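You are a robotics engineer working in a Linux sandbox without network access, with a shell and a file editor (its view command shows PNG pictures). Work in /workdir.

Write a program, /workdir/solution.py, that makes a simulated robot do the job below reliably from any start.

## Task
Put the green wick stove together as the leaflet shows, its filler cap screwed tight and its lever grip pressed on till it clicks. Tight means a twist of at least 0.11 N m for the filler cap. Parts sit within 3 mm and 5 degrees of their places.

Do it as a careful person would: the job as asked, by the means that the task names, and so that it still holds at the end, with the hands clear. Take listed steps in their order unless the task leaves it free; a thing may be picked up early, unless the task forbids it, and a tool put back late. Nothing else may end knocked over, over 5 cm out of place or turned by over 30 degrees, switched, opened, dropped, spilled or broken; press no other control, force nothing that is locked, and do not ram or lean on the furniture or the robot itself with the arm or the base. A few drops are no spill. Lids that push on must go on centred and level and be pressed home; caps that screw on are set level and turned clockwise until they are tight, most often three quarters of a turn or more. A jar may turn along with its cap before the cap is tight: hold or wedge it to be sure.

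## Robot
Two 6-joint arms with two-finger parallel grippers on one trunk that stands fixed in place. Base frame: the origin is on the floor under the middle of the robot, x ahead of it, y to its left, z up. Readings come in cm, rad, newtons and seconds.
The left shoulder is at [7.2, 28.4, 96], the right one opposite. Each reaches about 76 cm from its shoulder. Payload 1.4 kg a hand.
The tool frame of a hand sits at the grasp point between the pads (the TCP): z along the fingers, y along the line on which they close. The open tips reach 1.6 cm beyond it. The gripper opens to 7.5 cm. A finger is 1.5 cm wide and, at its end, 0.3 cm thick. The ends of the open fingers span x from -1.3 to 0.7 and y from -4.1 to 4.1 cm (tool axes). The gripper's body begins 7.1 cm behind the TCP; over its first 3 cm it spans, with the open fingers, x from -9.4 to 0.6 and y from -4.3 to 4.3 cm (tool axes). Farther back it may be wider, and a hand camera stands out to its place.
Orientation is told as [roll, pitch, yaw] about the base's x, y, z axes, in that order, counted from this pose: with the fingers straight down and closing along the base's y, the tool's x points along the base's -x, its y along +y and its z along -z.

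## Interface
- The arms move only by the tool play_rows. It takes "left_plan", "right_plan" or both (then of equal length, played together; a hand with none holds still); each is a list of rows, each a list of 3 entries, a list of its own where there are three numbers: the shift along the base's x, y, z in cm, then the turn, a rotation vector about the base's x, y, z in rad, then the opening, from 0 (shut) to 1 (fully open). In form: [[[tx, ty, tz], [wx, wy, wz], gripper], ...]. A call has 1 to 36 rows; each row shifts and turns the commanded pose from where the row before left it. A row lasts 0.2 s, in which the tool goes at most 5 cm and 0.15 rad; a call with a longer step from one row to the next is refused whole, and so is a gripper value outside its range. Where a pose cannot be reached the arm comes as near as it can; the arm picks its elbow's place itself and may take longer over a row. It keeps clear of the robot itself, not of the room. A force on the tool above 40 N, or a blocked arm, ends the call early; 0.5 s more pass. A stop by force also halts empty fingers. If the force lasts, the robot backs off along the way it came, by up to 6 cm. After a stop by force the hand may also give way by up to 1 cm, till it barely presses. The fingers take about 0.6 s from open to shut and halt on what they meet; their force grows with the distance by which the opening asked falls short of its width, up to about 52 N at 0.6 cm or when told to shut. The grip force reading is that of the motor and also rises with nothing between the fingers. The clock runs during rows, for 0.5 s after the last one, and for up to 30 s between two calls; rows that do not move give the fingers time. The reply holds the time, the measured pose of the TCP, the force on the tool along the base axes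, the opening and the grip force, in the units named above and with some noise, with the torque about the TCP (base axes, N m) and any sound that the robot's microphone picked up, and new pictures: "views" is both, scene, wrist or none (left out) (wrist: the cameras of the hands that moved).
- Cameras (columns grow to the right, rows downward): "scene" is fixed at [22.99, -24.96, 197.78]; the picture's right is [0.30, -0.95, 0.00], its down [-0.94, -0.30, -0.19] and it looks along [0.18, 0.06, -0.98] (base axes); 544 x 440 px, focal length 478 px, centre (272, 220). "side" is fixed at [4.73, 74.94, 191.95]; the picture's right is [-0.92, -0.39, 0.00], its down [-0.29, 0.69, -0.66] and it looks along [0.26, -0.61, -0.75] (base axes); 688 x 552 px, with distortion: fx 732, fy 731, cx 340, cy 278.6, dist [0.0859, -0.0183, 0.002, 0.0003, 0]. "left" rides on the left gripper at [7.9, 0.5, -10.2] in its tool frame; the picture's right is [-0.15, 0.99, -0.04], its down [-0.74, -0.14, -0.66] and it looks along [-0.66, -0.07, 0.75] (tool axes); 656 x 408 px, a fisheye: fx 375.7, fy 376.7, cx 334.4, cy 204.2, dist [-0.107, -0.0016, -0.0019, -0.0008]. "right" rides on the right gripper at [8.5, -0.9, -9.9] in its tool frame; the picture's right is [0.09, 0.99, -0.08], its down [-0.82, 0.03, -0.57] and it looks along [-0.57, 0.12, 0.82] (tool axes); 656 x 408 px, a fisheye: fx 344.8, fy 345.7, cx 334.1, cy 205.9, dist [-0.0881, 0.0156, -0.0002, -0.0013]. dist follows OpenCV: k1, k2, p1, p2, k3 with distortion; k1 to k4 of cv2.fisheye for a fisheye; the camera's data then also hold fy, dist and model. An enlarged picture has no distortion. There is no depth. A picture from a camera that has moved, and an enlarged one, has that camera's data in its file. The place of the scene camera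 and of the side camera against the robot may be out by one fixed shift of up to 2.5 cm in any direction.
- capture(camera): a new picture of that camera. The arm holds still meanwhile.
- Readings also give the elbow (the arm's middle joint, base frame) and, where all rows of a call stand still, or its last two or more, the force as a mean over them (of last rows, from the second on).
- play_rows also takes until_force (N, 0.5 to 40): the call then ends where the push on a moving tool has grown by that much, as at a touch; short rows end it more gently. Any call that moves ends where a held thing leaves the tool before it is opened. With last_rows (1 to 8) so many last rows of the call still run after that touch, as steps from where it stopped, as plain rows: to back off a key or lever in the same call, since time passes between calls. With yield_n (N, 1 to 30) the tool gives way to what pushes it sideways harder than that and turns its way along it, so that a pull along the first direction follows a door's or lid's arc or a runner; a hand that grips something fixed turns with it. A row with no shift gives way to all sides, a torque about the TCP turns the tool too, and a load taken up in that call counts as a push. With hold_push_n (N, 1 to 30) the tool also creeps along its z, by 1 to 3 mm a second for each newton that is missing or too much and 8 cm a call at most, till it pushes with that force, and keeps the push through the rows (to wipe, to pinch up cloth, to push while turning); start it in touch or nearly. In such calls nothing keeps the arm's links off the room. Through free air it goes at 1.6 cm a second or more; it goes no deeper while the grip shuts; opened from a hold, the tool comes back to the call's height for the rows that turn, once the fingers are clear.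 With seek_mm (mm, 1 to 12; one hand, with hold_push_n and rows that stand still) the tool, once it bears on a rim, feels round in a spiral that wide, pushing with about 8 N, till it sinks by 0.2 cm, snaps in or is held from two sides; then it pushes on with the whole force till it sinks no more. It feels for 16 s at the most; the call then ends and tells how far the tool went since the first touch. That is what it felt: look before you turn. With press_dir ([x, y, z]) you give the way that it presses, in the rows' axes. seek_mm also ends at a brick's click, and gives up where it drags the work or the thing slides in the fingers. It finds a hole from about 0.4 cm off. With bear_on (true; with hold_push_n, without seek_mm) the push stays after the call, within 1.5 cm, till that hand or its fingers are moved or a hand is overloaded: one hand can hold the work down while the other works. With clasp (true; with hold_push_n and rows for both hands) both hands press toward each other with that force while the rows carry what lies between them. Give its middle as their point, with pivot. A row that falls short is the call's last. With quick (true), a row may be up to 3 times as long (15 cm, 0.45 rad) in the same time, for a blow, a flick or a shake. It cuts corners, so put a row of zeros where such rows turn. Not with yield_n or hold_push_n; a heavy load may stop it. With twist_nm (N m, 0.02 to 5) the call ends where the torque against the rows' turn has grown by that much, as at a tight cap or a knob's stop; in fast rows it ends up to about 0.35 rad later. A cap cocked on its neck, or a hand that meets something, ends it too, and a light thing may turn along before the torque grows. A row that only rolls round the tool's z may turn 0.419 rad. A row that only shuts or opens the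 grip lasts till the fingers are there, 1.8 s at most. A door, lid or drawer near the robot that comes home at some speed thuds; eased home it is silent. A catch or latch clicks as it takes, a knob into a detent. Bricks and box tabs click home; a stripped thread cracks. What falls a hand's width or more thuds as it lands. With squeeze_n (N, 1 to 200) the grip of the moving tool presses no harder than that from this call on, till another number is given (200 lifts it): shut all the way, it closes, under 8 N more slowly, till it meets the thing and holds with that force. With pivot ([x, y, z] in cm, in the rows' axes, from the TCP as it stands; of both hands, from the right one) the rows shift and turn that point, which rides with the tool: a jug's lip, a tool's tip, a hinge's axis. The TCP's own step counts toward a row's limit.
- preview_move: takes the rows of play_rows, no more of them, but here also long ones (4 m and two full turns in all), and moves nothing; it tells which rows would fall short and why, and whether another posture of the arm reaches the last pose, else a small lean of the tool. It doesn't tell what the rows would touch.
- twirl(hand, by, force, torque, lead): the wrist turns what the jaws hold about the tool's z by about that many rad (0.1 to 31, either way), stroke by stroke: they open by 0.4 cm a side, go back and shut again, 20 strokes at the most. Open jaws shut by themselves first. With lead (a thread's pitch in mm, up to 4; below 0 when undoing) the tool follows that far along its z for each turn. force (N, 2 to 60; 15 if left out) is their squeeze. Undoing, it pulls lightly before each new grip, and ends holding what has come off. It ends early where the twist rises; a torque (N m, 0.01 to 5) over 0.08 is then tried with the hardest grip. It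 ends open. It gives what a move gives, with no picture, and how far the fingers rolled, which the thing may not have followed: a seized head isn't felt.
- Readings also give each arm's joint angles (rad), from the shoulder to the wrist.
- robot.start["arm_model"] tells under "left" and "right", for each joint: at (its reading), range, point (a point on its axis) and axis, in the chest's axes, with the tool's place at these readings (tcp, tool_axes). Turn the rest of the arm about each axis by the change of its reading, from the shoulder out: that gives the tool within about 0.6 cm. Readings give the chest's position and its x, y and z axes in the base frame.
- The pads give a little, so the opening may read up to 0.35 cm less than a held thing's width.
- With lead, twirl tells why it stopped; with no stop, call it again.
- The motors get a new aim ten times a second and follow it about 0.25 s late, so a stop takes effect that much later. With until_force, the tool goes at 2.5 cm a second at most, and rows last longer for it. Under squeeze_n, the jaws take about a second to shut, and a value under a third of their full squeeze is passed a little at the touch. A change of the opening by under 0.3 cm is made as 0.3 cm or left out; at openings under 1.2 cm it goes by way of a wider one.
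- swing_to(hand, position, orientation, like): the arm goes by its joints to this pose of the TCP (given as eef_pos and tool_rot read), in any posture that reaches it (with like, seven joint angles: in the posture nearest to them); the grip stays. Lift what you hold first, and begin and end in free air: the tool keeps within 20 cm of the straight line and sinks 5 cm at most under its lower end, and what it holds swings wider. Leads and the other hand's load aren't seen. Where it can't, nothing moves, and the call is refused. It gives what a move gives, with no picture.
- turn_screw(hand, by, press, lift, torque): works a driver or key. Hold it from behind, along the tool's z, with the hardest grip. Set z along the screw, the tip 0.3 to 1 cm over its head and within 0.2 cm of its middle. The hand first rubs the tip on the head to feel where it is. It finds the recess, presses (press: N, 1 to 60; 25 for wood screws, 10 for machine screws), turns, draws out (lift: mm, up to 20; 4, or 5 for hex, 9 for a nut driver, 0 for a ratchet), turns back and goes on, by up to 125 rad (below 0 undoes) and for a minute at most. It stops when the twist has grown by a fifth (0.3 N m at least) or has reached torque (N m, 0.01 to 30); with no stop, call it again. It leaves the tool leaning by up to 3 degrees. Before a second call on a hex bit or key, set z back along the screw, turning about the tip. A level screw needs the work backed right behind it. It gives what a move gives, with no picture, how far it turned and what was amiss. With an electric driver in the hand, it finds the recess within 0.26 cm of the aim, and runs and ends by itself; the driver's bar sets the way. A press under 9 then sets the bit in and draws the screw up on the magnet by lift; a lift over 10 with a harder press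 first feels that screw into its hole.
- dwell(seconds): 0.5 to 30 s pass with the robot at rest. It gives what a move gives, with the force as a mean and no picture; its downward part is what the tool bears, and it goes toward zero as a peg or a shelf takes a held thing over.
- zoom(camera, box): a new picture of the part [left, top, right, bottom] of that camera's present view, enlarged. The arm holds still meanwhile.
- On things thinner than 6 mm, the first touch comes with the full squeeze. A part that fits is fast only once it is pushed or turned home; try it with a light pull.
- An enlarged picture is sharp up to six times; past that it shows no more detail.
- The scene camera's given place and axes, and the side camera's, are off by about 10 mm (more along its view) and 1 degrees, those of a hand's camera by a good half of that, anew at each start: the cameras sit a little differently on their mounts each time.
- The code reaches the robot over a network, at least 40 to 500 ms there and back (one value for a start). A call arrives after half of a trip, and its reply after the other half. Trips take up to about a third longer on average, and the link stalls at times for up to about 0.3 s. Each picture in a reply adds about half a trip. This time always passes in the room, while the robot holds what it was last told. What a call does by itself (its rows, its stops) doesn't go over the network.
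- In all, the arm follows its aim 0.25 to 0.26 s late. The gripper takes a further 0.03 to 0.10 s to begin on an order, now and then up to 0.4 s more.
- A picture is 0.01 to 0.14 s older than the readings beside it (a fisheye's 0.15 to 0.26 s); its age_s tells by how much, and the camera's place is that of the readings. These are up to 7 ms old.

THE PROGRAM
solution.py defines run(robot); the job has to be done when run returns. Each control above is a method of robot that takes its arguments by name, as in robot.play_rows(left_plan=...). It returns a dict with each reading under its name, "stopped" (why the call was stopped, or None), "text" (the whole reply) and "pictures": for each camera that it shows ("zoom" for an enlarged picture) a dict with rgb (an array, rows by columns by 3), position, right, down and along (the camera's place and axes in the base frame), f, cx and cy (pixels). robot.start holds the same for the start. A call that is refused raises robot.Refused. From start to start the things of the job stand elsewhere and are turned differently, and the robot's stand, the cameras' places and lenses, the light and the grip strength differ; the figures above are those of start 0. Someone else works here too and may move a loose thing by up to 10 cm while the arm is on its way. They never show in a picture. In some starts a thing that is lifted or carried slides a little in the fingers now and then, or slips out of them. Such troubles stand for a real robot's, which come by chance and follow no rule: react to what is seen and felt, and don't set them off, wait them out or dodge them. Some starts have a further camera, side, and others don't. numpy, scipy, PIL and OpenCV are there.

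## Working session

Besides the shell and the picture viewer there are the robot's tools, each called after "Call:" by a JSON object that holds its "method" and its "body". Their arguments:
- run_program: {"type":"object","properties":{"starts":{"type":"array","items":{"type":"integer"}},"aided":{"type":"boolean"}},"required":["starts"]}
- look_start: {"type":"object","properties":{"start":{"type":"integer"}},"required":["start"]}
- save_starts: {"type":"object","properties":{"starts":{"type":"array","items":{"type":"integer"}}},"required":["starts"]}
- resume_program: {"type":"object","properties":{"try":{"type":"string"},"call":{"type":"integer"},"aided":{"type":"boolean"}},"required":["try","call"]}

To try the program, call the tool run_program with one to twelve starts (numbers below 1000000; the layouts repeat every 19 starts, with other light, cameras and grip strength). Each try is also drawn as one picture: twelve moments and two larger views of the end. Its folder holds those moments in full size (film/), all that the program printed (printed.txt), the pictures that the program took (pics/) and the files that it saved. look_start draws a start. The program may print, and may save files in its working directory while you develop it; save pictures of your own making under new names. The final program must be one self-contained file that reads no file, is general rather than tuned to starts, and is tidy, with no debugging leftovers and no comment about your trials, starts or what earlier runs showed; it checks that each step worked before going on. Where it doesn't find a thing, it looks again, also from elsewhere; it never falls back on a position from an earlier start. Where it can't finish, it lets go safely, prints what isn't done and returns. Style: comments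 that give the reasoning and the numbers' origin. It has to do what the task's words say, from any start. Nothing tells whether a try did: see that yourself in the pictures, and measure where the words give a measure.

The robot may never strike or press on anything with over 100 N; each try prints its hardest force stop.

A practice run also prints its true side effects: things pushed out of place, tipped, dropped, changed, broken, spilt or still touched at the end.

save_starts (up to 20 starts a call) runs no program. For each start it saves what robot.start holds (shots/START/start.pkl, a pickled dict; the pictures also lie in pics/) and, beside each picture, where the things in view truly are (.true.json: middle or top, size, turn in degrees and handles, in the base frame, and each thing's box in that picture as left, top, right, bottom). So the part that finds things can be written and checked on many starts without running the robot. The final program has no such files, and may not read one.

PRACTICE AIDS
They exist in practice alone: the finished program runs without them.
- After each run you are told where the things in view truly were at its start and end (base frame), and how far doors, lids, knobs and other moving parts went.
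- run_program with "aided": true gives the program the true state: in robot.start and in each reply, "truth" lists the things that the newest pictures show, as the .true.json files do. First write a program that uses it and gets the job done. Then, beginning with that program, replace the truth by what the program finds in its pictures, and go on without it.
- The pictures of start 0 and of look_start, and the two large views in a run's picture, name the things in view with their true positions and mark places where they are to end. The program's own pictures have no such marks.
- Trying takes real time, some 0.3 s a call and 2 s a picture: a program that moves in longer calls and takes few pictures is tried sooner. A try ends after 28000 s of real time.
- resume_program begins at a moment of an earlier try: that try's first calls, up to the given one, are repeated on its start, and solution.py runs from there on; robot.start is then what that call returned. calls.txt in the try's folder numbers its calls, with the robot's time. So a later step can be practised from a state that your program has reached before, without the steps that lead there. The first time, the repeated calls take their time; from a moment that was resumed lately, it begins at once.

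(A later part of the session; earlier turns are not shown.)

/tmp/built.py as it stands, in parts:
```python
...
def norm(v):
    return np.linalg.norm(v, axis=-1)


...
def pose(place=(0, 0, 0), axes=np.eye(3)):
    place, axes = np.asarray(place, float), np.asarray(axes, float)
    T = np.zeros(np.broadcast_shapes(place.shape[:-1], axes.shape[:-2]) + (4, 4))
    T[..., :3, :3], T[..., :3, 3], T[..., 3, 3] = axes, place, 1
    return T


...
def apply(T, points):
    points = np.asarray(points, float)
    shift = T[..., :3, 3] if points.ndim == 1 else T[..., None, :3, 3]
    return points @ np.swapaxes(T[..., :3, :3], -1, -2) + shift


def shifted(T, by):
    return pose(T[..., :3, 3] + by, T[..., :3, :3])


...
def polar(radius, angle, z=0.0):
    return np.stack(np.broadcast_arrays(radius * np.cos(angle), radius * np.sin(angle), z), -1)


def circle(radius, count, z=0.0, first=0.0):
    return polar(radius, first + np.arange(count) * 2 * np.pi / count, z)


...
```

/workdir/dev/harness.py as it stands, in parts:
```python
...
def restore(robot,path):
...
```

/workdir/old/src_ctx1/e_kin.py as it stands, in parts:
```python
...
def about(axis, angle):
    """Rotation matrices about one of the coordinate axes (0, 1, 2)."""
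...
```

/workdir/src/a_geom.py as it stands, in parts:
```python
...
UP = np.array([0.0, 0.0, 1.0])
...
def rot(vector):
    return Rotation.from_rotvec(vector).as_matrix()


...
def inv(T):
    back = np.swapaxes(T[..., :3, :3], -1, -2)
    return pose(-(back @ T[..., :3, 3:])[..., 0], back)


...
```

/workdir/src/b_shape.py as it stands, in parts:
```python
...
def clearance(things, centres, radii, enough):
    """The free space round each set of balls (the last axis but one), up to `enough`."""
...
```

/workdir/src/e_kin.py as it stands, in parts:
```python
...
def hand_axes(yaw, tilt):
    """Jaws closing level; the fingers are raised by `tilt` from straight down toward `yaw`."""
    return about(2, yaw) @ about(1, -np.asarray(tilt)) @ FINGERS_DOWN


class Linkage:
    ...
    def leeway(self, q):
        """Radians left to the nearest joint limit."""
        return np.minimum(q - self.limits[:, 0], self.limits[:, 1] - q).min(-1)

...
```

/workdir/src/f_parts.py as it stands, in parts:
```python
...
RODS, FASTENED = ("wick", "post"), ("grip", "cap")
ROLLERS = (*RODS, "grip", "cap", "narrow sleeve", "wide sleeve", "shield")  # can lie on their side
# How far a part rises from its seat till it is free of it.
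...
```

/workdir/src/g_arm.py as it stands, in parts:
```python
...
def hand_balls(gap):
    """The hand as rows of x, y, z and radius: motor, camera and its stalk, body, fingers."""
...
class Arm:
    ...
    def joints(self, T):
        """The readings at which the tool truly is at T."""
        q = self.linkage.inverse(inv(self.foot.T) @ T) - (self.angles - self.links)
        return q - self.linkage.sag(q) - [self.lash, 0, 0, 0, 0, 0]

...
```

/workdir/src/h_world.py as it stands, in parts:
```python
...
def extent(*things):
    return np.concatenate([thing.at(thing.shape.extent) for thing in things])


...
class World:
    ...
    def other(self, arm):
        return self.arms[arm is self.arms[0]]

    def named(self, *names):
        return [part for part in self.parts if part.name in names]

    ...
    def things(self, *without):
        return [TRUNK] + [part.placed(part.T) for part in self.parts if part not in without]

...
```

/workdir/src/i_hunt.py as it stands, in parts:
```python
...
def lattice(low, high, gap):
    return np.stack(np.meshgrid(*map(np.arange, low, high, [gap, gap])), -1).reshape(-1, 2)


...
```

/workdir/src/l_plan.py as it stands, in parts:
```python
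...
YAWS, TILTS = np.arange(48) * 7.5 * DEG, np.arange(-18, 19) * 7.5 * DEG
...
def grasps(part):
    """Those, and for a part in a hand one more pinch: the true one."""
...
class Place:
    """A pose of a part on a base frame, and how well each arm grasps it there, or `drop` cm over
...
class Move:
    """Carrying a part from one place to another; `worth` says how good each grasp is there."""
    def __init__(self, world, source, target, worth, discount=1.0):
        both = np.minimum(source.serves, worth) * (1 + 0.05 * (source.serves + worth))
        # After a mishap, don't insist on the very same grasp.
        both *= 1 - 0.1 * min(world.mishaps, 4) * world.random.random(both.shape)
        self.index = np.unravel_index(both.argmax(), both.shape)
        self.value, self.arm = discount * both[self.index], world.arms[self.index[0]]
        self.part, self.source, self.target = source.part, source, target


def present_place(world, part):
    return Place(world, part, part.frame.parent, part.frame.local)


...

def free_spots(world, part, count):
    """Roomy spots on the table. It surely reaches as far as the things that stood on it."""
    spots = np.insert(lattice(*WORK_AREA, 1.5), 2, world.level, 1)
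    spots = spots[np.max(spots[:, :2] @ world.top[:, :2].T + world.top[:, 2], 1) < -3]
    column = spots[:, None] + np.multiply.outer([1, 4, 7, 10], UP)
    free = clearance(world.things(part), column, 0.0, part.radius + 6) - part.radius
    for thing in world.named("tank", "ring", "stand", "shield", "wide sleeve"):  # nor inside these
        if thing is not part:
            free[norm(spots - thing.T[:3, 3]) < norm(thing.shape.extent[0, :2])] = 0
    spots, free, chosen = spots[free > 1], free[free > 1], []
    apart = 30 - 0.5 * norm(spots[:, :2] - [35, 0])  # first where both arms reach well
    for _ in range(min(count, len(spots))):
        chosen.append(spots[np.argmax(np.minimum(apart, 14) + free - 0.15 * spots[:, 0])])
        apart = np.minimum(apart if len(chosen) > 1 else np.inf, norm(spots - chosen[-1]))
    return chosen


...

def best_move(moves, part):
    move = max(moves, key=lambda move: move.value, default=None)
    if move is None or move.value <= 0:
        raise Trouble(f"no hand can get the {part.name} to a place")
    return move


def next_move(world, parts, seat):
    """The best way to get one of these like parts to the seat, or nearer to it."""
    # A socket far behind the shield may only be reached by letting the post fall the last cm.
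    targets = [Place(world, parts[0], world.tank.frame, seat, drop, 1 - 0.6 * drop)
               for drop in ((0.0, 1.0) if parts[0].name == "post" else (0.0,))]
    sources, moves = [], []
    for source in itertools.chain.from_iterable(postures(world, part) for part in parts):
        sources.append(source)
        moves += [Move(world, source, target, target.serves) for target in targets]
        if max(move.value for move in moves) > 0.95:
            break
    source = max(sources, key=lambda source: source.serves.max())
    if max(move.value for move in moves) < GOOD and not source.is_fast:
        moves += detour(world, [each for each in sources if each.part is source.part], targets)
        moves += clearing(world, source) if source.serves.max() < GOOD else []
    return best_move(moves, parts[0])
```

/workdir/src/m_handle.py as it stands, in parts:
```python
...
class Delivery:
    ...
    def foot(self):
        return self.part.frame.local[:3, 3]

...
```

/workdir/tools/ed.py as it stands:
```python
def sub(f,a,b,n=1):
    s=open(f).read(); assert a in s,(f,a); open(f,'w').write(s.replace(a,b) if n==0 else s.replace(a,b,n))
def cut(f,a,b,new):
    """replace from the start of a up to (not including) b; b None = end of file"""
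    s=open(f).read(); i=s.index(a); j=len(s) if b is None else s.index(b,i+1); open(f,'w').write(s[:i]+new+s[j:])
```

View /tmp/m.png

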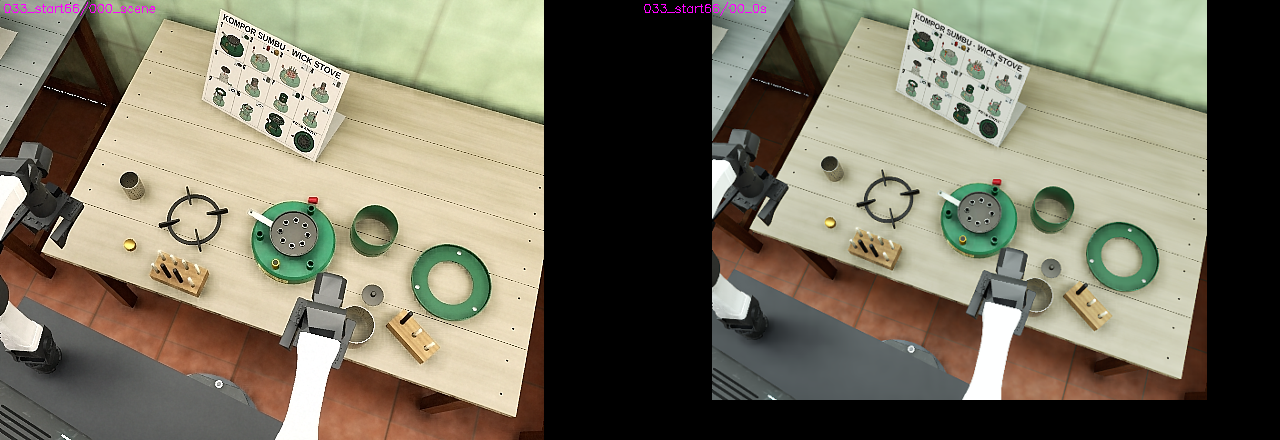

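```bash
cd /workdir && tail -5 runs/029_start47/log.txt | cut -c1-200; grep SPOT runs/029_start47/log.txt | grep -E "grip|tank" | head -5; cat src/e_kin.py; cd dev && cat > x1.py <<'E'
from harness import *
from n_job import *
class R: pass
w=restore(R(),'../runs/033_start66/ck_survey.pkl'); g=w.named('grip')[0]
print(g.T, g.middle, w.tank.own(g.middle))
rng=np.random.default_rng(0)
N=400000
for arm in w.arms:
    yaw=rng.uniform(-np.pi,np.pi,N); tilt=rng.uniform(-1.4,1.4,N); roll=rng.uniform(-np.pi,np.pi,N)
    Rm=hand_axes(yaw,tilt)@about(2,roll)
    T=pose(g.middle+0*Rm[:,0],Rm)@pose(-PINCH)
    lw=arm.leeway(T); ok=lw>0.0
    print(arm.side,ok.sum())
    if not ok.any(): continue
    T=T[ok]; lw=lw[ok]
    down=np.degrees(np.arccos(-T[:,2,2]))
    for L in (0,.04,.08,.15): print(' leeway',L,'min tilt',down[lw>L].min() if (lw>L).any() else None)
    b=hand_balls(3.3); c=apply(T,b[:,:3])
    fr=clearance(w.things(g),c,b[:,3],1.0); low=(c[...,2]-b[:,3]).min(1)-w.level
    ax=np.abs(T[:,:3,1]@g.T[:3,2])
    for name,sel in (('side',ax<.35),('end',ax>.93)):
        s=sel&(low>-.5)&(lw>.04); i=np.where(s)[0]; i=i[np.argsort(-np.minimum(fr[i],lw[i]*4))[:6]]
        for k in i: print(' ',name,'free %.2f lw %.2f low %.2f tilt %.0f'%(fr[k],lw[k],low[k],down[k]),'z',T[k,:3,2],'y',T[k,:3,1],'ax %.2f'%ax[k],'lwup %.2f'%arm.leeway(shifted(T[k],3*UP)))
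E
python x1.py
```

```text
62  see#23 right tank True sup 0.71 n353 sh0.31 step [-1.79  4.83  0.78] [ 6.01  3.29 -0.17] sw 0.001 
64  see#24 right tank True sup 0.85 n600 sh0.58 step [ 0.81 -0.81  0.79] [ 0.58  0.21 -0.85] sw -0.012 
66  see#25 right tank False sup 0.54 n366 sh0.32 step [-0.81  0.64 -0.35] [0.5  0.77 0.36] sw 0.019 
67 TEXT play_rows None right hand out of reach, approached as far as the arm can: row 7 (row 7: the arm would meet the robot's body; short by 0.8 cm and 0.017 rad)
72 END sim 152.5 real 538 cpu 79
12 SPOT scene tank 0.95 [ 61.43 -13.36  74.  ] up 1.0
38 SPOT scene grip 0.92 [75.21 -9.61 74.41] up 0.1
from d_view import *

# ---------------------------------------------------------------------------
# The arm's geometry
# ---------------------------------------------------------------------------

FINGERS_DOWN = np.diag([-1.0, 1.0, -1.0])


def hand_axes(yaw, tilt):
    """Jaws closing level; the fingers are raised by `tilt` from straight down toward `yaw`."""
    return about(2, yaw) @ about(1, -np.asarray(tilt)) @ FINGERS_DOWN


class Linkage:
    """Joints: turntable, shoulder, elbow, wrist pitch, wrist yaw, roll. Both arms are counted
    like the right one (the left one's readings are mirrored), with a straight wrist yaw at 0."""

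    def __init__(self, start, side):
        model = start["arm_model"][side]
        used = [0, 1, 3, 4, 5, 6]  # the model's third joint is a dummy
        at, limits, point, axis = (np.array(model[key], float)[used]
                                   for key in ("at", "range", "point", "axis"))
        wrist = point[4] + axis[4] * (axis[4] @ (point[5] - point[4]))
        chest = pose(start["chest position"], np.transpose(start["chest axes"]))
        self.foot = chest @ pose([*point[0, :2], point[1, 2]])
        self.shoulder = norm((point[1] - point[0])[:2])
        upper, fore = point[2] - point[1], point[3] - point[2]
        self.lengths = np.array([norm(upper), norm(fore), norm(wrist - point[3])])
        self.crook = at[2] - np.arccos(unit(upper) @ unit(fore))
        self.tool = np.array(model["tool_axes"]) @ (model["tcp"] - wrist)
        self.limits = limits - np.array([0, 0, 0, 0, np.pi / 2, 0])[:, None]
        self.limits[2, 0] = self.crook + 0.2  # a nearly straight arm can't correct its reach

    def chain(self, q):
        """The tool's pose, and a point on and the direction of each joint's axis."""
        table = about(2, q[..., 0])
        out, across = table[..., 0], table[..., 1]
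        leans = np.cumsum(q[..., 1:4], -1) - [0, self.crook, 0]
        points = [0 * out, self.shoulder * out]
        for i, length in enumerate(self.lengths):
            lean = leans[..., i, None]
            points.append(points[-1] + length * (np.sin(lean) * out + np.cos(lean) * UP))
        wrist = table @ about(1, leans[..., 2])
        R = wrist @ about(0, q[..., 4]) @ about(2, q[..., 5])
        axes = [table[..., 2], across, across, across, wrist[..., 0], R[..., 2]]
        return (pose(points[-1] + R @ self.tool, R), np.stack(points + points[-1:], -2),
                np.stack(axes, -2))

    def forward(self, q):
        return self.chain(q)[0]

    def inverse(self, T):
        """The elbow-up joint angles for tool poses; a straight elbow where they are too far."""
        R = T[..., :3, :3]
        wrist = T[..., :3, 3] - R @ self.tool
        q0 = np.arctan2(wrist[..., 1], wrist[..., 0])
        R = about(2, -q0) @ R
        lean = np.arctan2(R[..., 0, 2], R[..., 2, 2]) % (2 * np.pi)
        upper, fore, last = self.lengths
        out = norm(wrist[..., :2]) - self.shoulder - last * np.sin(lean)
        high = wrist[..., 2] - last * np.cos(lean)
        cosine = (out ** 2 + high ** 2 - upper ** 2 - fore ** 2) / (2 * upper * fore)
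        bend = np.arccos(np.clip(cosine, -1, 1))
        q1 = np.arctan2(out, high) - np.arctan2(fore * np.sin(bend), upper + fore * np.cos(bend))
        q2 = bend + self.crook
        return np.stack([q0, q1, q2, lean - q1 - q2, -np.arcsin(np.clip(R[..., 1, 2], -1, 1)),
                         np.arctan2(R[..., 1, 0], R[..., 1, 1])], -1)

    def leeway(self, q):
        """Radians left to the nearest joint limit."""
        return np.minimum(q - self.limits[:, 0], self.limits[:, 1] - q).min(-1)

    def torques(self, q, force, point):
        """What the joints give (N m) to exert a force at a point of the tool."""
        T, points, axes = self.chain(q)
        return np.sum(axes * np.cross(apply(T, [point]) - points, force), -1) / 100

    def sag(self, q):
        """How far the links hang below their motors. The masses (kg) are rough; the give per
        N m and the slack were fitted to hand-camera fixes on the tank."""
        T, points, axes = self.chain(q)
        ends = np.concatenate([points[..., 1:, :], apply(T, [[-4.4, 0, -4.6]])], -2)
        mass = np.array([0, 1.5, 1.0, 0.47, 0.4, 0.6])[:, None]
        beyond = np.triu(np.ones((6, 6)))
        lever = beyond @ (mass * (points + ends) / 2) - beyond @ mass * points
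        torque = np.sum(axes * np.cross(lever, -0.0981 * UP), -1)
        return DEG * (torque * [0, 0.04, 0, 0.4, 0.2, 0]
                      + np.tanh(torque / 0.05) * [0, 0, 0, 0.06, 0.11, 0])
[[ 0.03  0.96  0.26 73.79]
 [-0.12  0.27 -0.96 -7.68]
 [-0.99  0.    0.12 74.39]
 [ 0.    0.    0.    1.  ]] [74.13 -8.94 74.55] [  2.07 -15.11   0.97]
left 0
right 10156
 leeway 0 min tilt 47.9496009305615
 leeway 0.04 min tilt 47.9496009305615
 leeway 0.08 min tilt 49.09409734857761
 leeway 0.15 min tilt 51.01696571501339
```

```bash
cd /workdir/dev && cat > x1.py <<'E'
from harness import *
from n_job import *
class R: pass
w=restore(R(),'../runs/033_start66/ck_survey.pkl'); g=w.named('grip')[0]
rng=np.random.default_rng(0)
N=1500000
arm=w.arms[1]; print(arm.linkage.limits.T, w.belief.x[arm.zeros]*57.3)
for dx in (0,1.5):
    yaw=rng.uniform(-1,1.6,N); tilt=rng.uniform(.6,1.3,N); roll=rng.uniform(-np.pi,np.pi,N)
    Rm=hand_axes(yaw,tilt)@about(2,roll)
    T=pose(g.middle+0*Rm[:,0],Rm)@pose(-PINCH)
    lw=arm.leeway(shifted(T,np.array([dx,0,.5]))); ok=lw>0.04
    T=T[ok][:30000]; lw=lw[ok][:30000]
    down=np.degrees(np.arccos(-T[:,2,2]))
    b=hand_balls(3.0); c=apply(T,b[:,:3])
    low=(c[...,2]-b[:,3]).min(1)-w.level
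    c[...,2]-=np.minimum(low,0)[:,None]
    fr=clearance(w.things(g),c,b[:,3],1.0)
    az=np.degrees(np.arctan2(T[:,1,1],T[:,0,1])-np.arctan2(g.T[1,2],g.T[0,2]))%180
    for a in range(0,180,15):
        s=(az>=a)&(az<a+15)&(low>-2)
        if not s.any(): continue
        i=np.where(s&(fr>0.1))[0]
        if not len(i): print(a,'best free %.2f'%fr[s].max()); continue
        k=i[np.argmax(low[i])]
        print(a,'free %.2f lw %.2f low %.2f tilt %.0f'%(fr[k],lw[k],low[k],down[k]),'z',T[k,:3,2],'y',T[k,:3,1],'q',arm.joints(T[k]))
E
python x1.py
```

```text
bash:  8591 Killed                     python x1.py
```

```bash
cd /workdir/dev && sed -i 's/N=1500000/N=250000/; s/\[:30000\]/[:15000]/g' x1.py && python x1.py; free -m
```

```text
[[-2.58 -1.54  0.44 -1.54 -1.54 -2.06]
 [ 3.02  2.06  3.05  1.54  1.54  2.06]] [ 0.45 -0.06 -0.3  -5.39  0.59 -1.84]
0 best free -3.09
15 best free -1.13
30 best free -1.36
45 best free -1.36
60 best free -1.14
75 best free -1.25
90 best free -1.35
105 best free -1.25
120 best free -1.27
135 best free -1.11
150 best free -0.98
165 best free -1.11
15 best free -2.72
30 best free -1.99
45 best free -1.36
60 best free -1.43
75 best free -1.44
90 best free -1.50
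105 best free -1.71
120 best free -1.23
135 best free -1.21
150 best free -1.13
               total        used        free      shared  buff/cache   available
Mem:            3984         453        3470          13         285        3531
Swap:              0           0           0
```

```bash
cd /workdir && cp -r src old/src_ctx6 && cat src/a_geom.py && sed -n 95,237p src/b_shape.py
```

```text
import contextlib
import functools
import itertools

import cv2
import numpy as np
from scipy.sparse.csgraph import dijkstra
from scipy.spatial import ConvexHull
from scipy.spatial.distance import cdist
from scipy.spatial.transform import Rotation

# ---------------------------------------------------------------------------
# Poses: 4 x 4 matrices, lengths in cm
# ---------------------------------------------------------------------------

UP = np.array([0.0, 0.0, 1.0])
DEG = np.pi / 180


def unit(v):
    v = np.asarray(v, float)
    return v / (np.linalg.norm(v, axis=-1, keepdims=True) + 1e-12)


def norm(v):
    return np.linalg.norm(v, axis=-1)


def wrap(angle, period=2 * np.pi):
    return (angle + period / 2) % period - period / 2


def rot(vector):
    return Rotation.from_rotvec(vector).as_matrix()


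def rotvec(matrix):
    return Rotation.from_matrix(matrix[..., :3, :3]).as_rotvec()


def pose(place=(0, 0, 0), axes=np.eye(3)):
    place, axes = np.asarray(place, float), np.asarray(axes, float)
    T = np.zeros(np.broadcast_shapes(place.shape[:-1], axes.shape[:-2]) + (4, 4))
    T[..., :3, :3], T[..., :3, 3], T[..., 3, 3] = axes, place, 1
    return T


def upright(place, yaw=0.0):
    return pose(place, about(2, yaw))


def yaw_of(T):
    return np.arctan2(T[1, 0] - T[0, 1], T[0, 0] + T[1, 1])


def inv(T):
    back = np.swapaxes(T[..., :3, :3], -1, -2)
    return pose(-(back @ T[..., :3, 3:])[..., 0], back)


def apply(T, points):
    points = np.asarray(points, float)
    shift = T[..., :3, 3] if points.ndim == 1 else T[..., None, :3, 3]
    return points @ np.swapaxes(T[..., :3, :3], -1, -2) + shift


def shifted(T, by):
    return pose(T[..., :3, 3] + by, T[..., :3, :3])


def nudge(T, step):
    """T shifted by step[:3] and turned about its own origin by step[3:] (outer axes)."""
    return pose(T[..., :3, 3] + step[..., :3], rot(step[..., 3:]) @ T[..., :3, :3])


def between(A, B):
    """The step that nudges A onto B."""
    turn = B[..., :3, :3] @ np.swapaxes(A[..., :3, :3], -1, -2)
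    return np.concatenate([B[..., :3, 3] - A[..., :3, 3], rotvec(turn)], -1)


def swing(a, b):
    """The shortest rotation that takes direction a to direction b."""
    a, b = unit(a), unit(b)
    axis = np.cross(a, b)
    return rot(unit(axis) * np.arctan2(norm(axis), a @ b))


def polar(radius, angle, z=0.0):
    return np.stack(np.broadcast_arrays(radius * np.cos(angle), radius * np.sin(angle), z), -1)


def circle(radius, count, z=0.0, first=0.0):
    return polar(radius, first + np.arange(count) * 2 * np.pi / count, z)


def bearing(vector):
    return np.arctan2(vector[..., 1], vector[..., 0])


def about(axis, angle):
    """Rotation matrices about one of the coordinate axes (0, 1, 2)."""
    i, j = (axis + 1) % 3, (axis + 2) % 3
    R = np.zeros(np.shape(angle) + (3, 3))
    R[..., axis, axis] = 1
    R[..., i, i] = R[..., j, j] = np.cos(angle)
    R[..., j, i], R[..., i, j] = np.sin(angle), -np.sin(angle)
    return R
            found.append((a + part * (b - a), unit(b - a) + 0 * part, out + 0 * part))
        return [np.concatenate(column) for column in zip(*found)]

    def cast(self, eye, rays):
        """For each ray from the eye: the multiple of it at which it hits, and the colour there."""
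        depth, tint = np.full(len(rays), np.inf), np.zeros((len(rays), 3))
        near = np.flatnonzero(norm(np.cross(unit(rays), self.middle - eye)) < self.radius * 1.09)
        if not len(near):
            return depth, tint
        rays = rays[near]
        hits, tints = [], []
        with np.errstate(all="ignore"):
            if len(self.bands):
                x, y, r0, z0, r1, z1 = self.bands.T
                dx, dy, dz = (rays[:, i, None] + 1e-7 for i in range(3))
                # With u running from 0 to 1 across a band, the ray is at t0 + u * t1.
                t0, t1 = (z0 - eye[2]) / dz, (z1 - z0) / dz
                px, py = eye[0] - x + t0 * dx, eye[1] - y + t0 * dy
                a = t1 * t1 * (dx * dx + dy * dy) - (r1 - r0) ** 2
                b = t1 * (px * dx + py * dy) - r0 * (r1 - r0)
                root = np.sqrt(b * b - a * (px * px + py * py - r0 * r0))
                best = np.full(a.shape, np.inf)
                for u in ((-b - root) / a, (-b + root) / a):
                    t = t0 + u * t1
                    best = np.where((u >= 0) & (u <= 1) & (t > 0) & (t < best), t, best)
                hits.append(best.min(1))
                tints.append(self.tints[best.argmin(1)])
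            for body in self.blocks:
                normals = body["planes"][:, :3]
                slope = rays @ normals.T
                t = -(normals @ eye + body["planes"][:, 3]) / slope
                entry = np.where(slope < 0, t, -np.inf)
                first, last = entry.max(1), np.where(slope >= 0, t, np.inf).min(1)
                hits.append(np.where((first < last) & (first > 0), first, np.inf))
                tints.append(shade(body["colour"], normals[entry.argmax(1), 2]))
        winner = np.argmin(hits, 0), np.arange(len(near))
        depth[near], tint[near] = np.array(hits)[winner], np.array(tints)[winner]
        return depth, tint

    def distance(self, points):
        """How far points are from the surface (below zero only inside a block)."""
        x, y, r0, z0, r1, z1 = self.bands.T
        r = np.hypot(points[:, 0, None] - x, points[:, 1, None] - y) - r0
        z, dr, dz = points[:, 2, None] - z0, r1 - r0, z1 - z0
        u = np.clip((r * dr + z * dz) / (dr * dr + dz * dz), 0, 1)
        nearest = np.sqrt(np.min((r - u * dr) ** 2 + (z - u * dz) ** 2, 1, initial=np.inf))
        for planes in (body["planes"] for body in self.blocks):
            nearest = np.minimum(nearest, np.max(points @ planes[:, :3].T + planes[:, 3], 1))
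        return nearest

    def skin(self, gap):
        """Points about `gap` apart on the turned surfaces and along the blocks' edges."""
        def spaced(a, b):
            return np.linspace(a, b, int(norm(np.subtract(b, a)) / gap) + 2)

        circles = {(x, y, *place) for x, y, r0, z0, r1, z1 in self.bands
                   for place in spaced((r0, z0), (r1, z1))}
        return np.concatenate([circle(r, int(2 * np.pi * r / gap) + 3, z) + [x, y, 0]
                               for x, y, r, z in sorted(circles)]
                              + [spaced(a, b) for a, b, _ in self.lines])


class Thing:
    """A shape at a pose and a scale."""

    def __init__(self, name, shape, T, scale=1.0):
        self.name, self.shape, self.T, self.scale = name, shape, T, scale

    def at(self, points):
        return apply(self.T, np.asarray(points, float) * self.scale)

    def own(self, points):
        return apply(inv(self.T), points) / self.scale

    @property
    def middle(self):
        return self.at(self.shape.middle)

    @property
    def radius(self):
        return self.shape.radius * self.scale

    def placed(self, T):
        return Thing(self.name, self.shape, T, self.scale)

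    def nudged(self, step):
        """Shifted by step[:3], turned by step[3:6] and scaled up by step[6]."""
        return Thing(self.name, self.shape, nudge(self.T, step[:6]), self.scale + step[6])

    def cast(self, eye, rays):
        return self.shape.cast(self.own(eye), rays @ self.T[:3, :3] / self.scale)

    def distance(self, points):
        return self.shape.distance(self.own(points)) * self.scale

    def bounds(self):
        corners, bulge = self.at(self.shape.extent), 0.08 * self.radius
        return corners.min(0) - bulge, corners.max(0) + bulge


class Balls:
    """A rough stand-in for the robot's own links, which hide things and are in the way."""

    def __init__(self, centres, radii):
        self.centres, self.radii = centres, radii

    def cast(self, eye, rays):
        along = unit(rays) @ (self.centres - eye).T
        inside = self.radii ** 2 + along ** 2 - norm(self.centres - eye) ** 2
        entry = along - np.sqrt(np.abs(inside))
        depth = np.where((inside > 0) & (entry > 0), entry, np.inf).min(1) / norm(rays)
        return depth, np.tile(np.array(IRON, float), (len(rays), 1))

    def distance(self, points):
        return np.min(cdist(points, self.centres) - self.radii, 1)

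    def bounds(self):
        return self.centres.min(0) - self.radii.max(), self.centres.max(0) + self.radii.max()


def cast(things, eye, rays):
    """The nearest hit among several things; a ray that misses them all sees the table."""
    depth, tint = np.full(len(rays), np.inf), np.tile(np.array(WOOD, float), (len(rays), 1))
    for thing in things:
        hit, colour = thing.cast(eye, rays)
        nearer = hit < depth
        depth[nearer], tint[nearer] = hit[nearer], colour[nearer]
    return depth, tint


def clearance(things, centres, radii, enough):
    """The free space round each set of balls (the last axis but one), up to `enough`."""
    flat = centres.reshape(-1, 3)
    radii = np.broadcast_to(radii, centres.shape[:-1]).ravel()
    free = np.full(len(flat), float(enough))
    for thing in things:
        low, high = thing.bounds()
        near = np.arange(len(flat))
        for axis in (1, 0, 2):
            beyond = np.maximum(low[axis] - flat[near, axis], flat[near, axis] - high[axis])
            near = near[beyond - radii[near] < enough]
        free[near] = np.minimum(free[near], thing.distance(flat[near]) - radii[near])
    return free.reshape(centres.shape[:-1]).min(-1)
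```

```bash
cd /workdir && cat > /tmp/e.py <<'E'
import sys; sys.path.insert(0,'tools')
from ed import *
f='src/f_parts.py'
sub(f,'''ROLLERS = (*RODS, "grip", "cap", "narrow sleeve", "wide sleeve", "shield")  # can lie on their side''',
'''SLEEVES = ("narrow sleeve", "wide sleeve", "shield")
ROLLERS = RODS + FASTENED + SLEEVES  # these can lie on their side''')
f='src/b_shape.py'
sub(f,'''    def placed(self, T):''','''    @property
    def girth(self):
        """The radius of a round thing's foot."""
        return norm(self.shape.extent[0, :2]) * self.scale

    def placed(self, T):''')
f='src/l_plan.py'
cut(f,'def free_spots','    apart = 30','''def on_table(world, spots):
    """The table surely reaches as far as the things that stood on it."""
    return np.max(spots[..., :2] @ world.top[:, :2].T + world.top[:, 2], -1) < -3


def elbow_room(world, spots, *without):
    """How far spots on the table are from the other things."""
    column = spots[..., None, :] + np.multiply.outer([1, 4, 7, 10], UP)
    free = clearance(world.things(*without), column, 0.0, without[0].radius + 6)
    for thing in set(world.named("tank", "ring", "stand", *SLEEVES)) - set(without):
        free[norm(spots - thing.T[:3, 3]) < thing.girth] = 0
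    return free


def free_spots(world, part, count):
    """Roomy spots on the table, well apart from each other."""
    spots = np.insert(lattice(*WORK_AREA, 1.5), 2, world.level, 1)
    free = (elbow_room(world, spots, part) - part.radius) * on_table(world, spots)
    spots, free, chosen = spots[free > 1], free[free > 1], []
''')
sub(f,'''        self.part, self.source, self.target = source.part, source, target
''','''        self.part, self.source, self.target = source.part, source, target
        self.catch, self.way = None, []  # if the part is to rake something: that, and where along
''')
sub(f,'''def best_move''','''def raking(world, part, sleeve):
    """Moves that put a sleeve over a small part which no hand gets at, to drag it into the open."""
    source, slack = present_place(world, sleeve), sleeve.girth - part.radius - 0.5
    for start in part.middle * [1, 1, 0] + circle(slack, 12 * (slack > 0), world.level):
        ways = start + polar(np.arange(0, 31, 2.5)[:, None], YAWS)
        ends = ways - polar(slack + 1, YAWS)  # the part trails at the sleeve's wall
        reach = np.min([norm(ends - arm.linkage.foot[:3, 3]) for arm in world.arms], 0)
        merit = np.minimum(elbow_room(world, ends, sleeve, part), 6) - 0.3 * np.maximum(reach, 55)
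        passable = np.minimum.accumulate(elbow_room(world, ways, sleeve, part)) > sleeve.girth + 0.4
        steps, way = np.unravel_index(np.argmax((merit + 99) * passable * on_table(world, ends)),
                                      merit.shape)
        places = [Place(world, sleeve, world.table, inv(world.table.T) @ pose(spot))
                  for spot in ways[:steps + 1, way] if steps > 2]
        if places:
            least = min(place.serves.max() for place in places)
            move = Move(world, source, places[0], np.minimum(places[0].serves, least), 0.008 * steps)
            move.catch, move.way = part, places[1:]
            yield move


def best_move''')
sub(f,'''    return best_move(moves, parts[0])''','''    if max(move.value for move in moves) < 0.05 and source.base is world.table:
        for sleeve in set(world.named(*SLEEVES)) & set(world.on(world.table)):
            moves += raking(world, source.part, sleeve)
    return best_move(moves, parts[0])''')
E
python /tmp/e.py; sed -n 20,60p src/b_shape.py | grep -n -A4 "extent"; cd dev && cat > x1.py <<'E'
from harness import *
from n_job import *
class R: pass
w=restore(R(),'../runs/033_start66/ck_survey.pkl'); g=w.named('grip')[0]
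print(g.radius,[ (p.name,round(p.girth,2)) for p in w.named('tank','ring','stand',*SLEEVES)])
for s in w.named(*SLEEVES):
  t=time.time()
  for m in raking(w,g,s): print(s.name,'%.3f'%m.value,m.index,m.target.T[:2,3],m.way[-1].T[:2,3],[round(float(p.serves[m.index]),2) for p in [m.source,m.target,*m.way]], m.target.serves.max())
  print(time.time()-t)
E
python x1.py
```

```text
36:        bands, tints, rings, extent = [], [], [], [b["corners"] for b in self.blocks]
37-        for body in (b for b in bodies if "profile" in b):
38-            profile, at = body["profile"], body["at"]
39-            normals = unit(np.diff(profile, axis=0)[:, ::-1] * [1, -1])
40-            for i, normal in enumerate(normals):
1.5056273003431961 [('tank', np.float64(2.92)), ('ring', np.float64(5.98)), ('stand', np.float64(6.56)), ('shield', np.float64(5.57)), ('wide sleeve', np.float64(4.48)), ('narrow sleeve', np.float64(2.53))]
shield 0.000 (np.int64(0), np.int64(0), np.int64(0), np.int64(0)) [77.7  -8.94] [ 71.23 -33.09] [0.0, 0.0, 0.0, 0.0, 0.0, 0.0, 0.0, 0.0, 0.0, 0.0, 0.0, 0.0] 0.0
shield 0.000 (np.int64(0), np.int64(0), np.int64(0), np.int64(0)) [77.22 -7.15] [69.46 21.82] [0.0, 0.0, 0.0, 0.0, 0.0, 0.0, 0.0, 0.0, 0.0, 0.0, 0.0, 0.0, 0.0, 0.0] 0.0
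shield 0.000 (np.int64(0), np.int64(0), np.int64(0), np.int64(0)) [ 77.22 -10.72] [ 70.75 -34.87] [0.0, 0.0, 0.0, 0.0, 0.0, 0.0, 0.0, 0.0, 0.0, 0.0, 0.0, 0.0] 0.0
1.0156984329223633
wide sleeve 0.000 (np.int64(0), np.int64(0), np.int64(0), np.int64(0)) [76.6  -8.94] [68.84 20.04] [0.0, 0.0, 0.0, 0.0, 0.0, 0.0, 0.0, 0.0, 0.0, 0.0, 0.0, 0.0, 0.0, 0.0] 0.0
wide sleeve 0.000 (np.int64(0), np.int64(0), np.int64(0), np.int64(0)) [76.27 -7.7 ] [68.51 21.28] [0.0, 0.0, 0.0, 0.0, 0.0, 0.0, 0.0, 0.0, 0.0, 0.0, 0.0, 0.0, 0.0, 0.0] 0.0
wide sleeve 0.000 (np.int64(0), np.int64(0), np.int64(0), np.int64(0)) [ 76.27 -10.17] [72.36 19.57] [0.0, 0.0, 0.0, 0.0, 0.0, 0.0, 0.0, 0.0, 0.0, 0.0, 0.0, 0.0, 0.0, 0.0] 0.0
1.0495452880859375
narrow sleeve 0.000 (np.int64(0), np.int64(0), np.int64(0), np.int64(0)) [74.65 -8.94] [68.18 15.21] [0.0, 0.0, 0.0, 0.0, 0.0, 0.0, 0.0, 0.0, 0.0, 0.0, 0.0, 0.0] 0.0
narrow sleeve 0.000 (np.int64(0), np.int64(0), np.int64(0), np.int64(0)) [74.58 -8.68] [68.11 15.47] [0.0, 0.0, 0.0, 0.0, 0.0, 0.0, 0.0, 0.0, 0.0, 0.0, 0.0, 0.0] 0.0
narrow sleeve 0.000 (np.int64(0), np.int64(0), np.int64(0), np.int64(0)) [74.39 -8.48] [67.92 15.66] [0.0, 0.0, 0.0, 0.0, 0.0, 0.0, 0.0, 0.0, 0.0, 0.0, 0.0, 0.0] 0.0
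narrow sleeve 0.000 (np.int64(0), np.int64(0), np.int64(0), np.int64(0)) [74.13 -8.41] [70.22 21.33] [0.0, 0.0, 0.0, 0.0, 0.0, 0.0, 0.0, 0.0, 0.0, 0.0, 0.0, 0.0, 0.0, 0.0] 0.0
narrow sleeve 0.000 (np.int64(0), np.int64(0), np.int64(0), np.int64(0)) [74.13 -9.46] [70.22 20.28] [0.0, 0.0, 0.0, 0.0, 0.0, 0.0, 0.0, 0.0, 0.0, 0.0, 0.0, 0.0, 0.0, 0.0] 0.0
narrow sleeve 0.000 (np.int64(0), np.int64(0), np.int64(0), np.int64(0)) [74.39 -9.39] [70.48 20.35] [0.0, 0.0, 0.0, 0.0, 0.0, 0.0, 0.0, 0.0, 0.0, 0.0, 0.0, 0.0, 0.0, 0.0] 0.0
narrow sleeve 0.000 (np.int64(0), np.int64(0), np.int64(0), np.int64(0)) [74.58 -9.2 ] [68.11 14.95] [0.0, 0.0, 0.0, 0.0, 0.0, 0.0, 0.0, 0.0, 0.0, 0.0, 0.0, 0.0] 0.0
1.5479798316955566
```

```bash
cd /workdir/dev && cat > x1.py <<'E'
from harness import *
from n_job import *
class R: pass
w=restore(R(),'../runs/033_start66/ck_survey.pkl'); g=w.named('grip')[0]; arm=w.arms[1]
for name,at in (('shield',(77.2,-10.7)),('wide sleeve',(76.3,-10.2)),('narrow sleeve',(74.4,-9.4)),('post',(75,-6)),('wick',(75,-6))):
    s=w.named(name)[0]; G,use,wd=grasps(s); T=pose([*at,w.level+.4])@G; use=use&(np.abs(T[...,2,1])<.35)
    idx=np.argwhere(use); T=T[use]; lw=arm.leeway(T); ok=lw>.04; T,lw,idx=T[ok],lw[ok],idx[ok]
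    b=hand_balls(round(wd[0]+1.2,1)); c=apply(T,b[:,:3]); print(name,len(T),'source',present_place(w,s).serves.max((0,1,3)).round(1)[18:30])
    if not len(T): continue
    fr=clearance(w.things(s),c,b[:,3],3.0); low=(c[...,2]-b[:,3]).min(1)-w.level
    for k in np.argsort(-np.minimum(fr,low))[:4]: print('  free %.2f low %.2f lw %.2f'%(fr[k],low[k],lw[k]),idx[k][0],TILTS[idx[k][1]]/DEG,YAWS[idx[k][2]]/DEG, c[k,3])
E
python x1.py
```

```text
shield 4 source [0.  0.  0.  0.  0.  0.  1.  1.  1.  0.9 0.  0. ]
  free -2.14 low 2.88 lw 0.09 1 67.5 29.999999999999996 [ 60.97 -13.59  78.72]
  free -2.14 low 2.88 lw 0.10 0 67.5 352.5 [ 61.1  -14.24  78.72]
  free -2.14 low 2.88 lw 0.10 1 67.5 37.5 [ 61.49 -15.68  78.72]
  free -2.14 low 2.88 lw 0.08 0 67.5 0.0 [ 61.7  -16.31  78.72]
wide sleeve 0 source [1.1 1.1 1.1 1.1 1.  1.  1.  1.  1.  0.  0.  0. ]
narrow sleeve 47 source [1.1 1.1 1.1 1.1 1.  1.  1.  1.  0.7 0.  0.  0. ]
  free -0.90 low -0.16 lw 0.31 0 67.5 7.499999999999999 [ 59.03 -11.42  75.68]
  free -0.90 low -0.16 lw 0.22 0 67.5 0.0 [58.9  -9.4  75.68]
  free -0.98 low -0.16 lw 0.26 0 67.5 29.999999999999996 [ 60.98 -17.15  75.68]
  free -1.05 low -0.16 lw 0.10 0 67.5 37.5 [ 62.1  -18.84  75.68]
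post 81 source [1.1 1.1 1.1 1.1 1.  1.  1.  1.  1.  1.  1.  0.9]
  free -0.52 low 0.66 lw 0.25 0 90.0 45.0 [ 65.95 -15.05  76.51]
  free -0.65 low 0.66 lw 0.42 0 90.0 37.5 [ 64.85 -13.79  76.51]
  free -0.78 low -0.18 lw 0.23 1 97.5 45.0 [ 66.91 -14.09  75.67]
  free -0.78 low -0.18 lw 0.41 1 97.5 37.5 [ 65.93 -12.96  75.67]
wick 38 source [1.1 1.1 1.1 1.1 1.  1.  1.  1.  1.  1.  0.8 0. ]
  free -0.75 low -0.20 lw 0.13 0 82.5 45.0 [ 65.14 -15.86  75.64]
  free -0.75 low -0.20 lw 0.33 0 82.5 37.5 [ 63.94 -14.49  75.64]
  free -0.75 low -0.20 lw 0.42 0 82.5 29.999999999999996 [ 62.92 -12.97  75.64]
  free -0.75 low -0.20 lw 0.47 0 82.5 14.999999999999998 [61.53 -9.61 75.64]
```

```bash
cd /workdir && cat > /tmp/e.py <<'E'
import sys; sys.path.insert(0,'tools')
from ed import *
f='src/b_shape.py'
cut(f,'    def girth','    def placed','''    def bore(self):
        """The radius of the opening in a ring or sleeve."""
        return norm(self.shape.extent[0, :2]) * self.scale

''')
f='src/l_plan.py'
sub(f,'''world.named("tank", "ring", "stand", *SLEEVES)''','''world.named("ring", "stand", *SLEEVES)''')
sub(f,'< thing.girth]','< thing.bore]')
cut(f,'def raking','def best_move','''def raking(world, part, sleeve):
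    """Moves that put a sleeve over a small part which no hand gets at, to drag it into the open.
    The sleeve leans back on its trailing edge, which raises the hand and its camera."""
    source, slack = present_place(world, sleeve), sleeve.bore - part.radius - 0.5
    for start in part.middle * [1, 1, 0] + circle(slack, 12, world.level) if slack > 1 else ():
        ways = start + polar(np.arange(0, 31, 2.5)[:, None], YAWS)
        edges = ways - polar(sleeve.bore, YAWS)
        reach = np.min([norm(edges - arm.linkage.foot[:3, 3]) for arm in world.arms], 0)
        merit = np.minimum(elbow_room(world, edges, sleeve, part), 5) + np.minimum(100 - reach, 45)
        passable = np.minimum.accumulate(elbow_room(world, ways, sleeve, part)) > sleeve.bore + 0.7
        steps, way = divmod(np.argmax(merit * passable * on_table(world, edges)), len(YAWS))
        leaning = (pose(edges[:steps + 1, way], rot(polar(0.33, YAWS[way] - np.pi / 2)))
                   @ pose(polar(sleeve.bore, YAWS[way])))
        if steps > 2:
            places = [Place(world, sleeve, world.table, T) for T in inv(world.table.T) @ leaning]
            least = min(place.serves.max() for place in places)
            move = Move(world, source, places[0], np.minimum(places[0].serves, least), 0.008 * steps)
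            move.catch, move.way = part, places[1:]
            yield move


''')
E
python /tmp/e.py;  cd dev && cat > x1.py <<'E'
from harness import *
from n_job import *
class R: pass
w=restore(R(),'../runs/033_start66/ck_survey.pkl'); g=w.named('grip')[0]
for s in w.named(*SLEEVES):
  for m in raking(w,g,s): print(s.name,'%.3f'%m.value,np.array(m.index),m.target.T[:2,3],m.way[-1].T[:2,3],[round(float(p.serves.max()),1) for p in [m.source,m.target,*m.way]])
E
python x1.py
```

```text
shield 0.000 [0 0 0 0] [77.74 -8.64] [ 74.47 -33.43] [1.0, 0.0, 0.0, 0.0, 0.0, 0.2, 0.7, 0.7, 0.8, 0.8, 0.8, 0.8]
shield 0.000 [0 0 0 0] [77.26 -7.45] [73.34 22.29] [1.0, 0.0, 0.0, 0.0, 0.0, 0.0, 0.0, 0.0, 0.6, 0.8, 0.8, 0.8, 0.8, 0.8]
wide sleeve 0.000 [0 0 0 0] [76.63 -9.18] [72.72 20.57] [1.1, 0.0, 0.0, 0.0, 0.0, 0.0, 0.0, 0.0, 0.0, 0.0, 0.6, 0.8, 0.8, 0.8]
wide sleeve 0.000 [0 0 0 0] [76.3  -7.94] [72.39 21.8 ] [1.1, 0.0, 0.0, 0.0, 0.0, 0.0, 0.0, 0.0, 0.0, 0.4, 0.7, 0.8, 0.8, 0.8]
```

```bash
cd /workdir/dev && cat > x1.py <<'E'
from harness import *
from n_job import *
class R: pass
w=restore(R(),'../runs/033_start66/ck_survey.pkl'); g=w.named('grip')[0]; arm=w.arms[1]
for name,at in (('shield',(77.7,-9)),('wide sleeve',(76.6,-9))):
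  for lean,d in ((19,-97),(30,-97),(40,-97),(19,-70),(30,-70),(30,-50)):
    s=w.named(name)[0]; G,use,wd=grasps(s); d*=DEG
    P=pose(np.array([*at,w.level+.4])-polar(s.bore,d),rot(polar(lean*DEG,d-np.pi/2)))@pose(polar(s.bore,d))
    T=P@G
    idx=np.argwhere(use); T=T[use]; lw=arm.leeway(T); ok=lw>.04; T,lw,idx=T[ok],lw[ok],idx[ok]
    b=hand_balls(round(wd[0]+1.2,1)); c=apply(T,b[:,:3]); print(name,lean,round(d/DEG),len(T))
    if not len(T): continue
    fr=clearance(w.things(s),c,b[:,3],3.0); low=(c[...,2]-b[:,3]).min(1)-w.level
    for k in np.argsort(-np.minimum(fr,lw*5))[:2]: print('  free %.2f low %.2f lw %.2f'%(fr[k],low[k],lw[k]),idx[k][0],TILTS[idx[k][1]]/DEG,YAWS[idx[k][2]]/DEG, c[k,3],'yz %.2f'%T[k,2,1])
E
python x1.py
```

```text
shield 19 -97 0
shield 30 -97 0
shield 40 -97 0
shield 19 -70 0
shield 30 -70 0
shield 30 -50 33
  free 1.34 low 6.45 lw 0.30 0 67.5 29.999999999999996 [ 64.85 -18.95  82.3 ] yz -0.49
  free 0.24 low 5.38 lw 0.44 0 67.5 22.5 [ 63.48 -17.68  81.23] yz -0.48
wide sleeve 19 -97 0
wide sleeve 30 -97 0
wide sleeve 40 -97 0
wide sleeve 19 -70 0
wide sleeve 30 -70 0
wide sleeve 30 -50 20
  free 0.78 low 5.92 lw 0.23 0 59.99999999999999 29.999999999999996 [ 62.82 -18.12  81.76] yz -0.49
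  free -0.68 low 4.84 lw 0.36 0 59.99999999999999 22.5 [ 61.56 -16.74  80.68] yz -0.48
```

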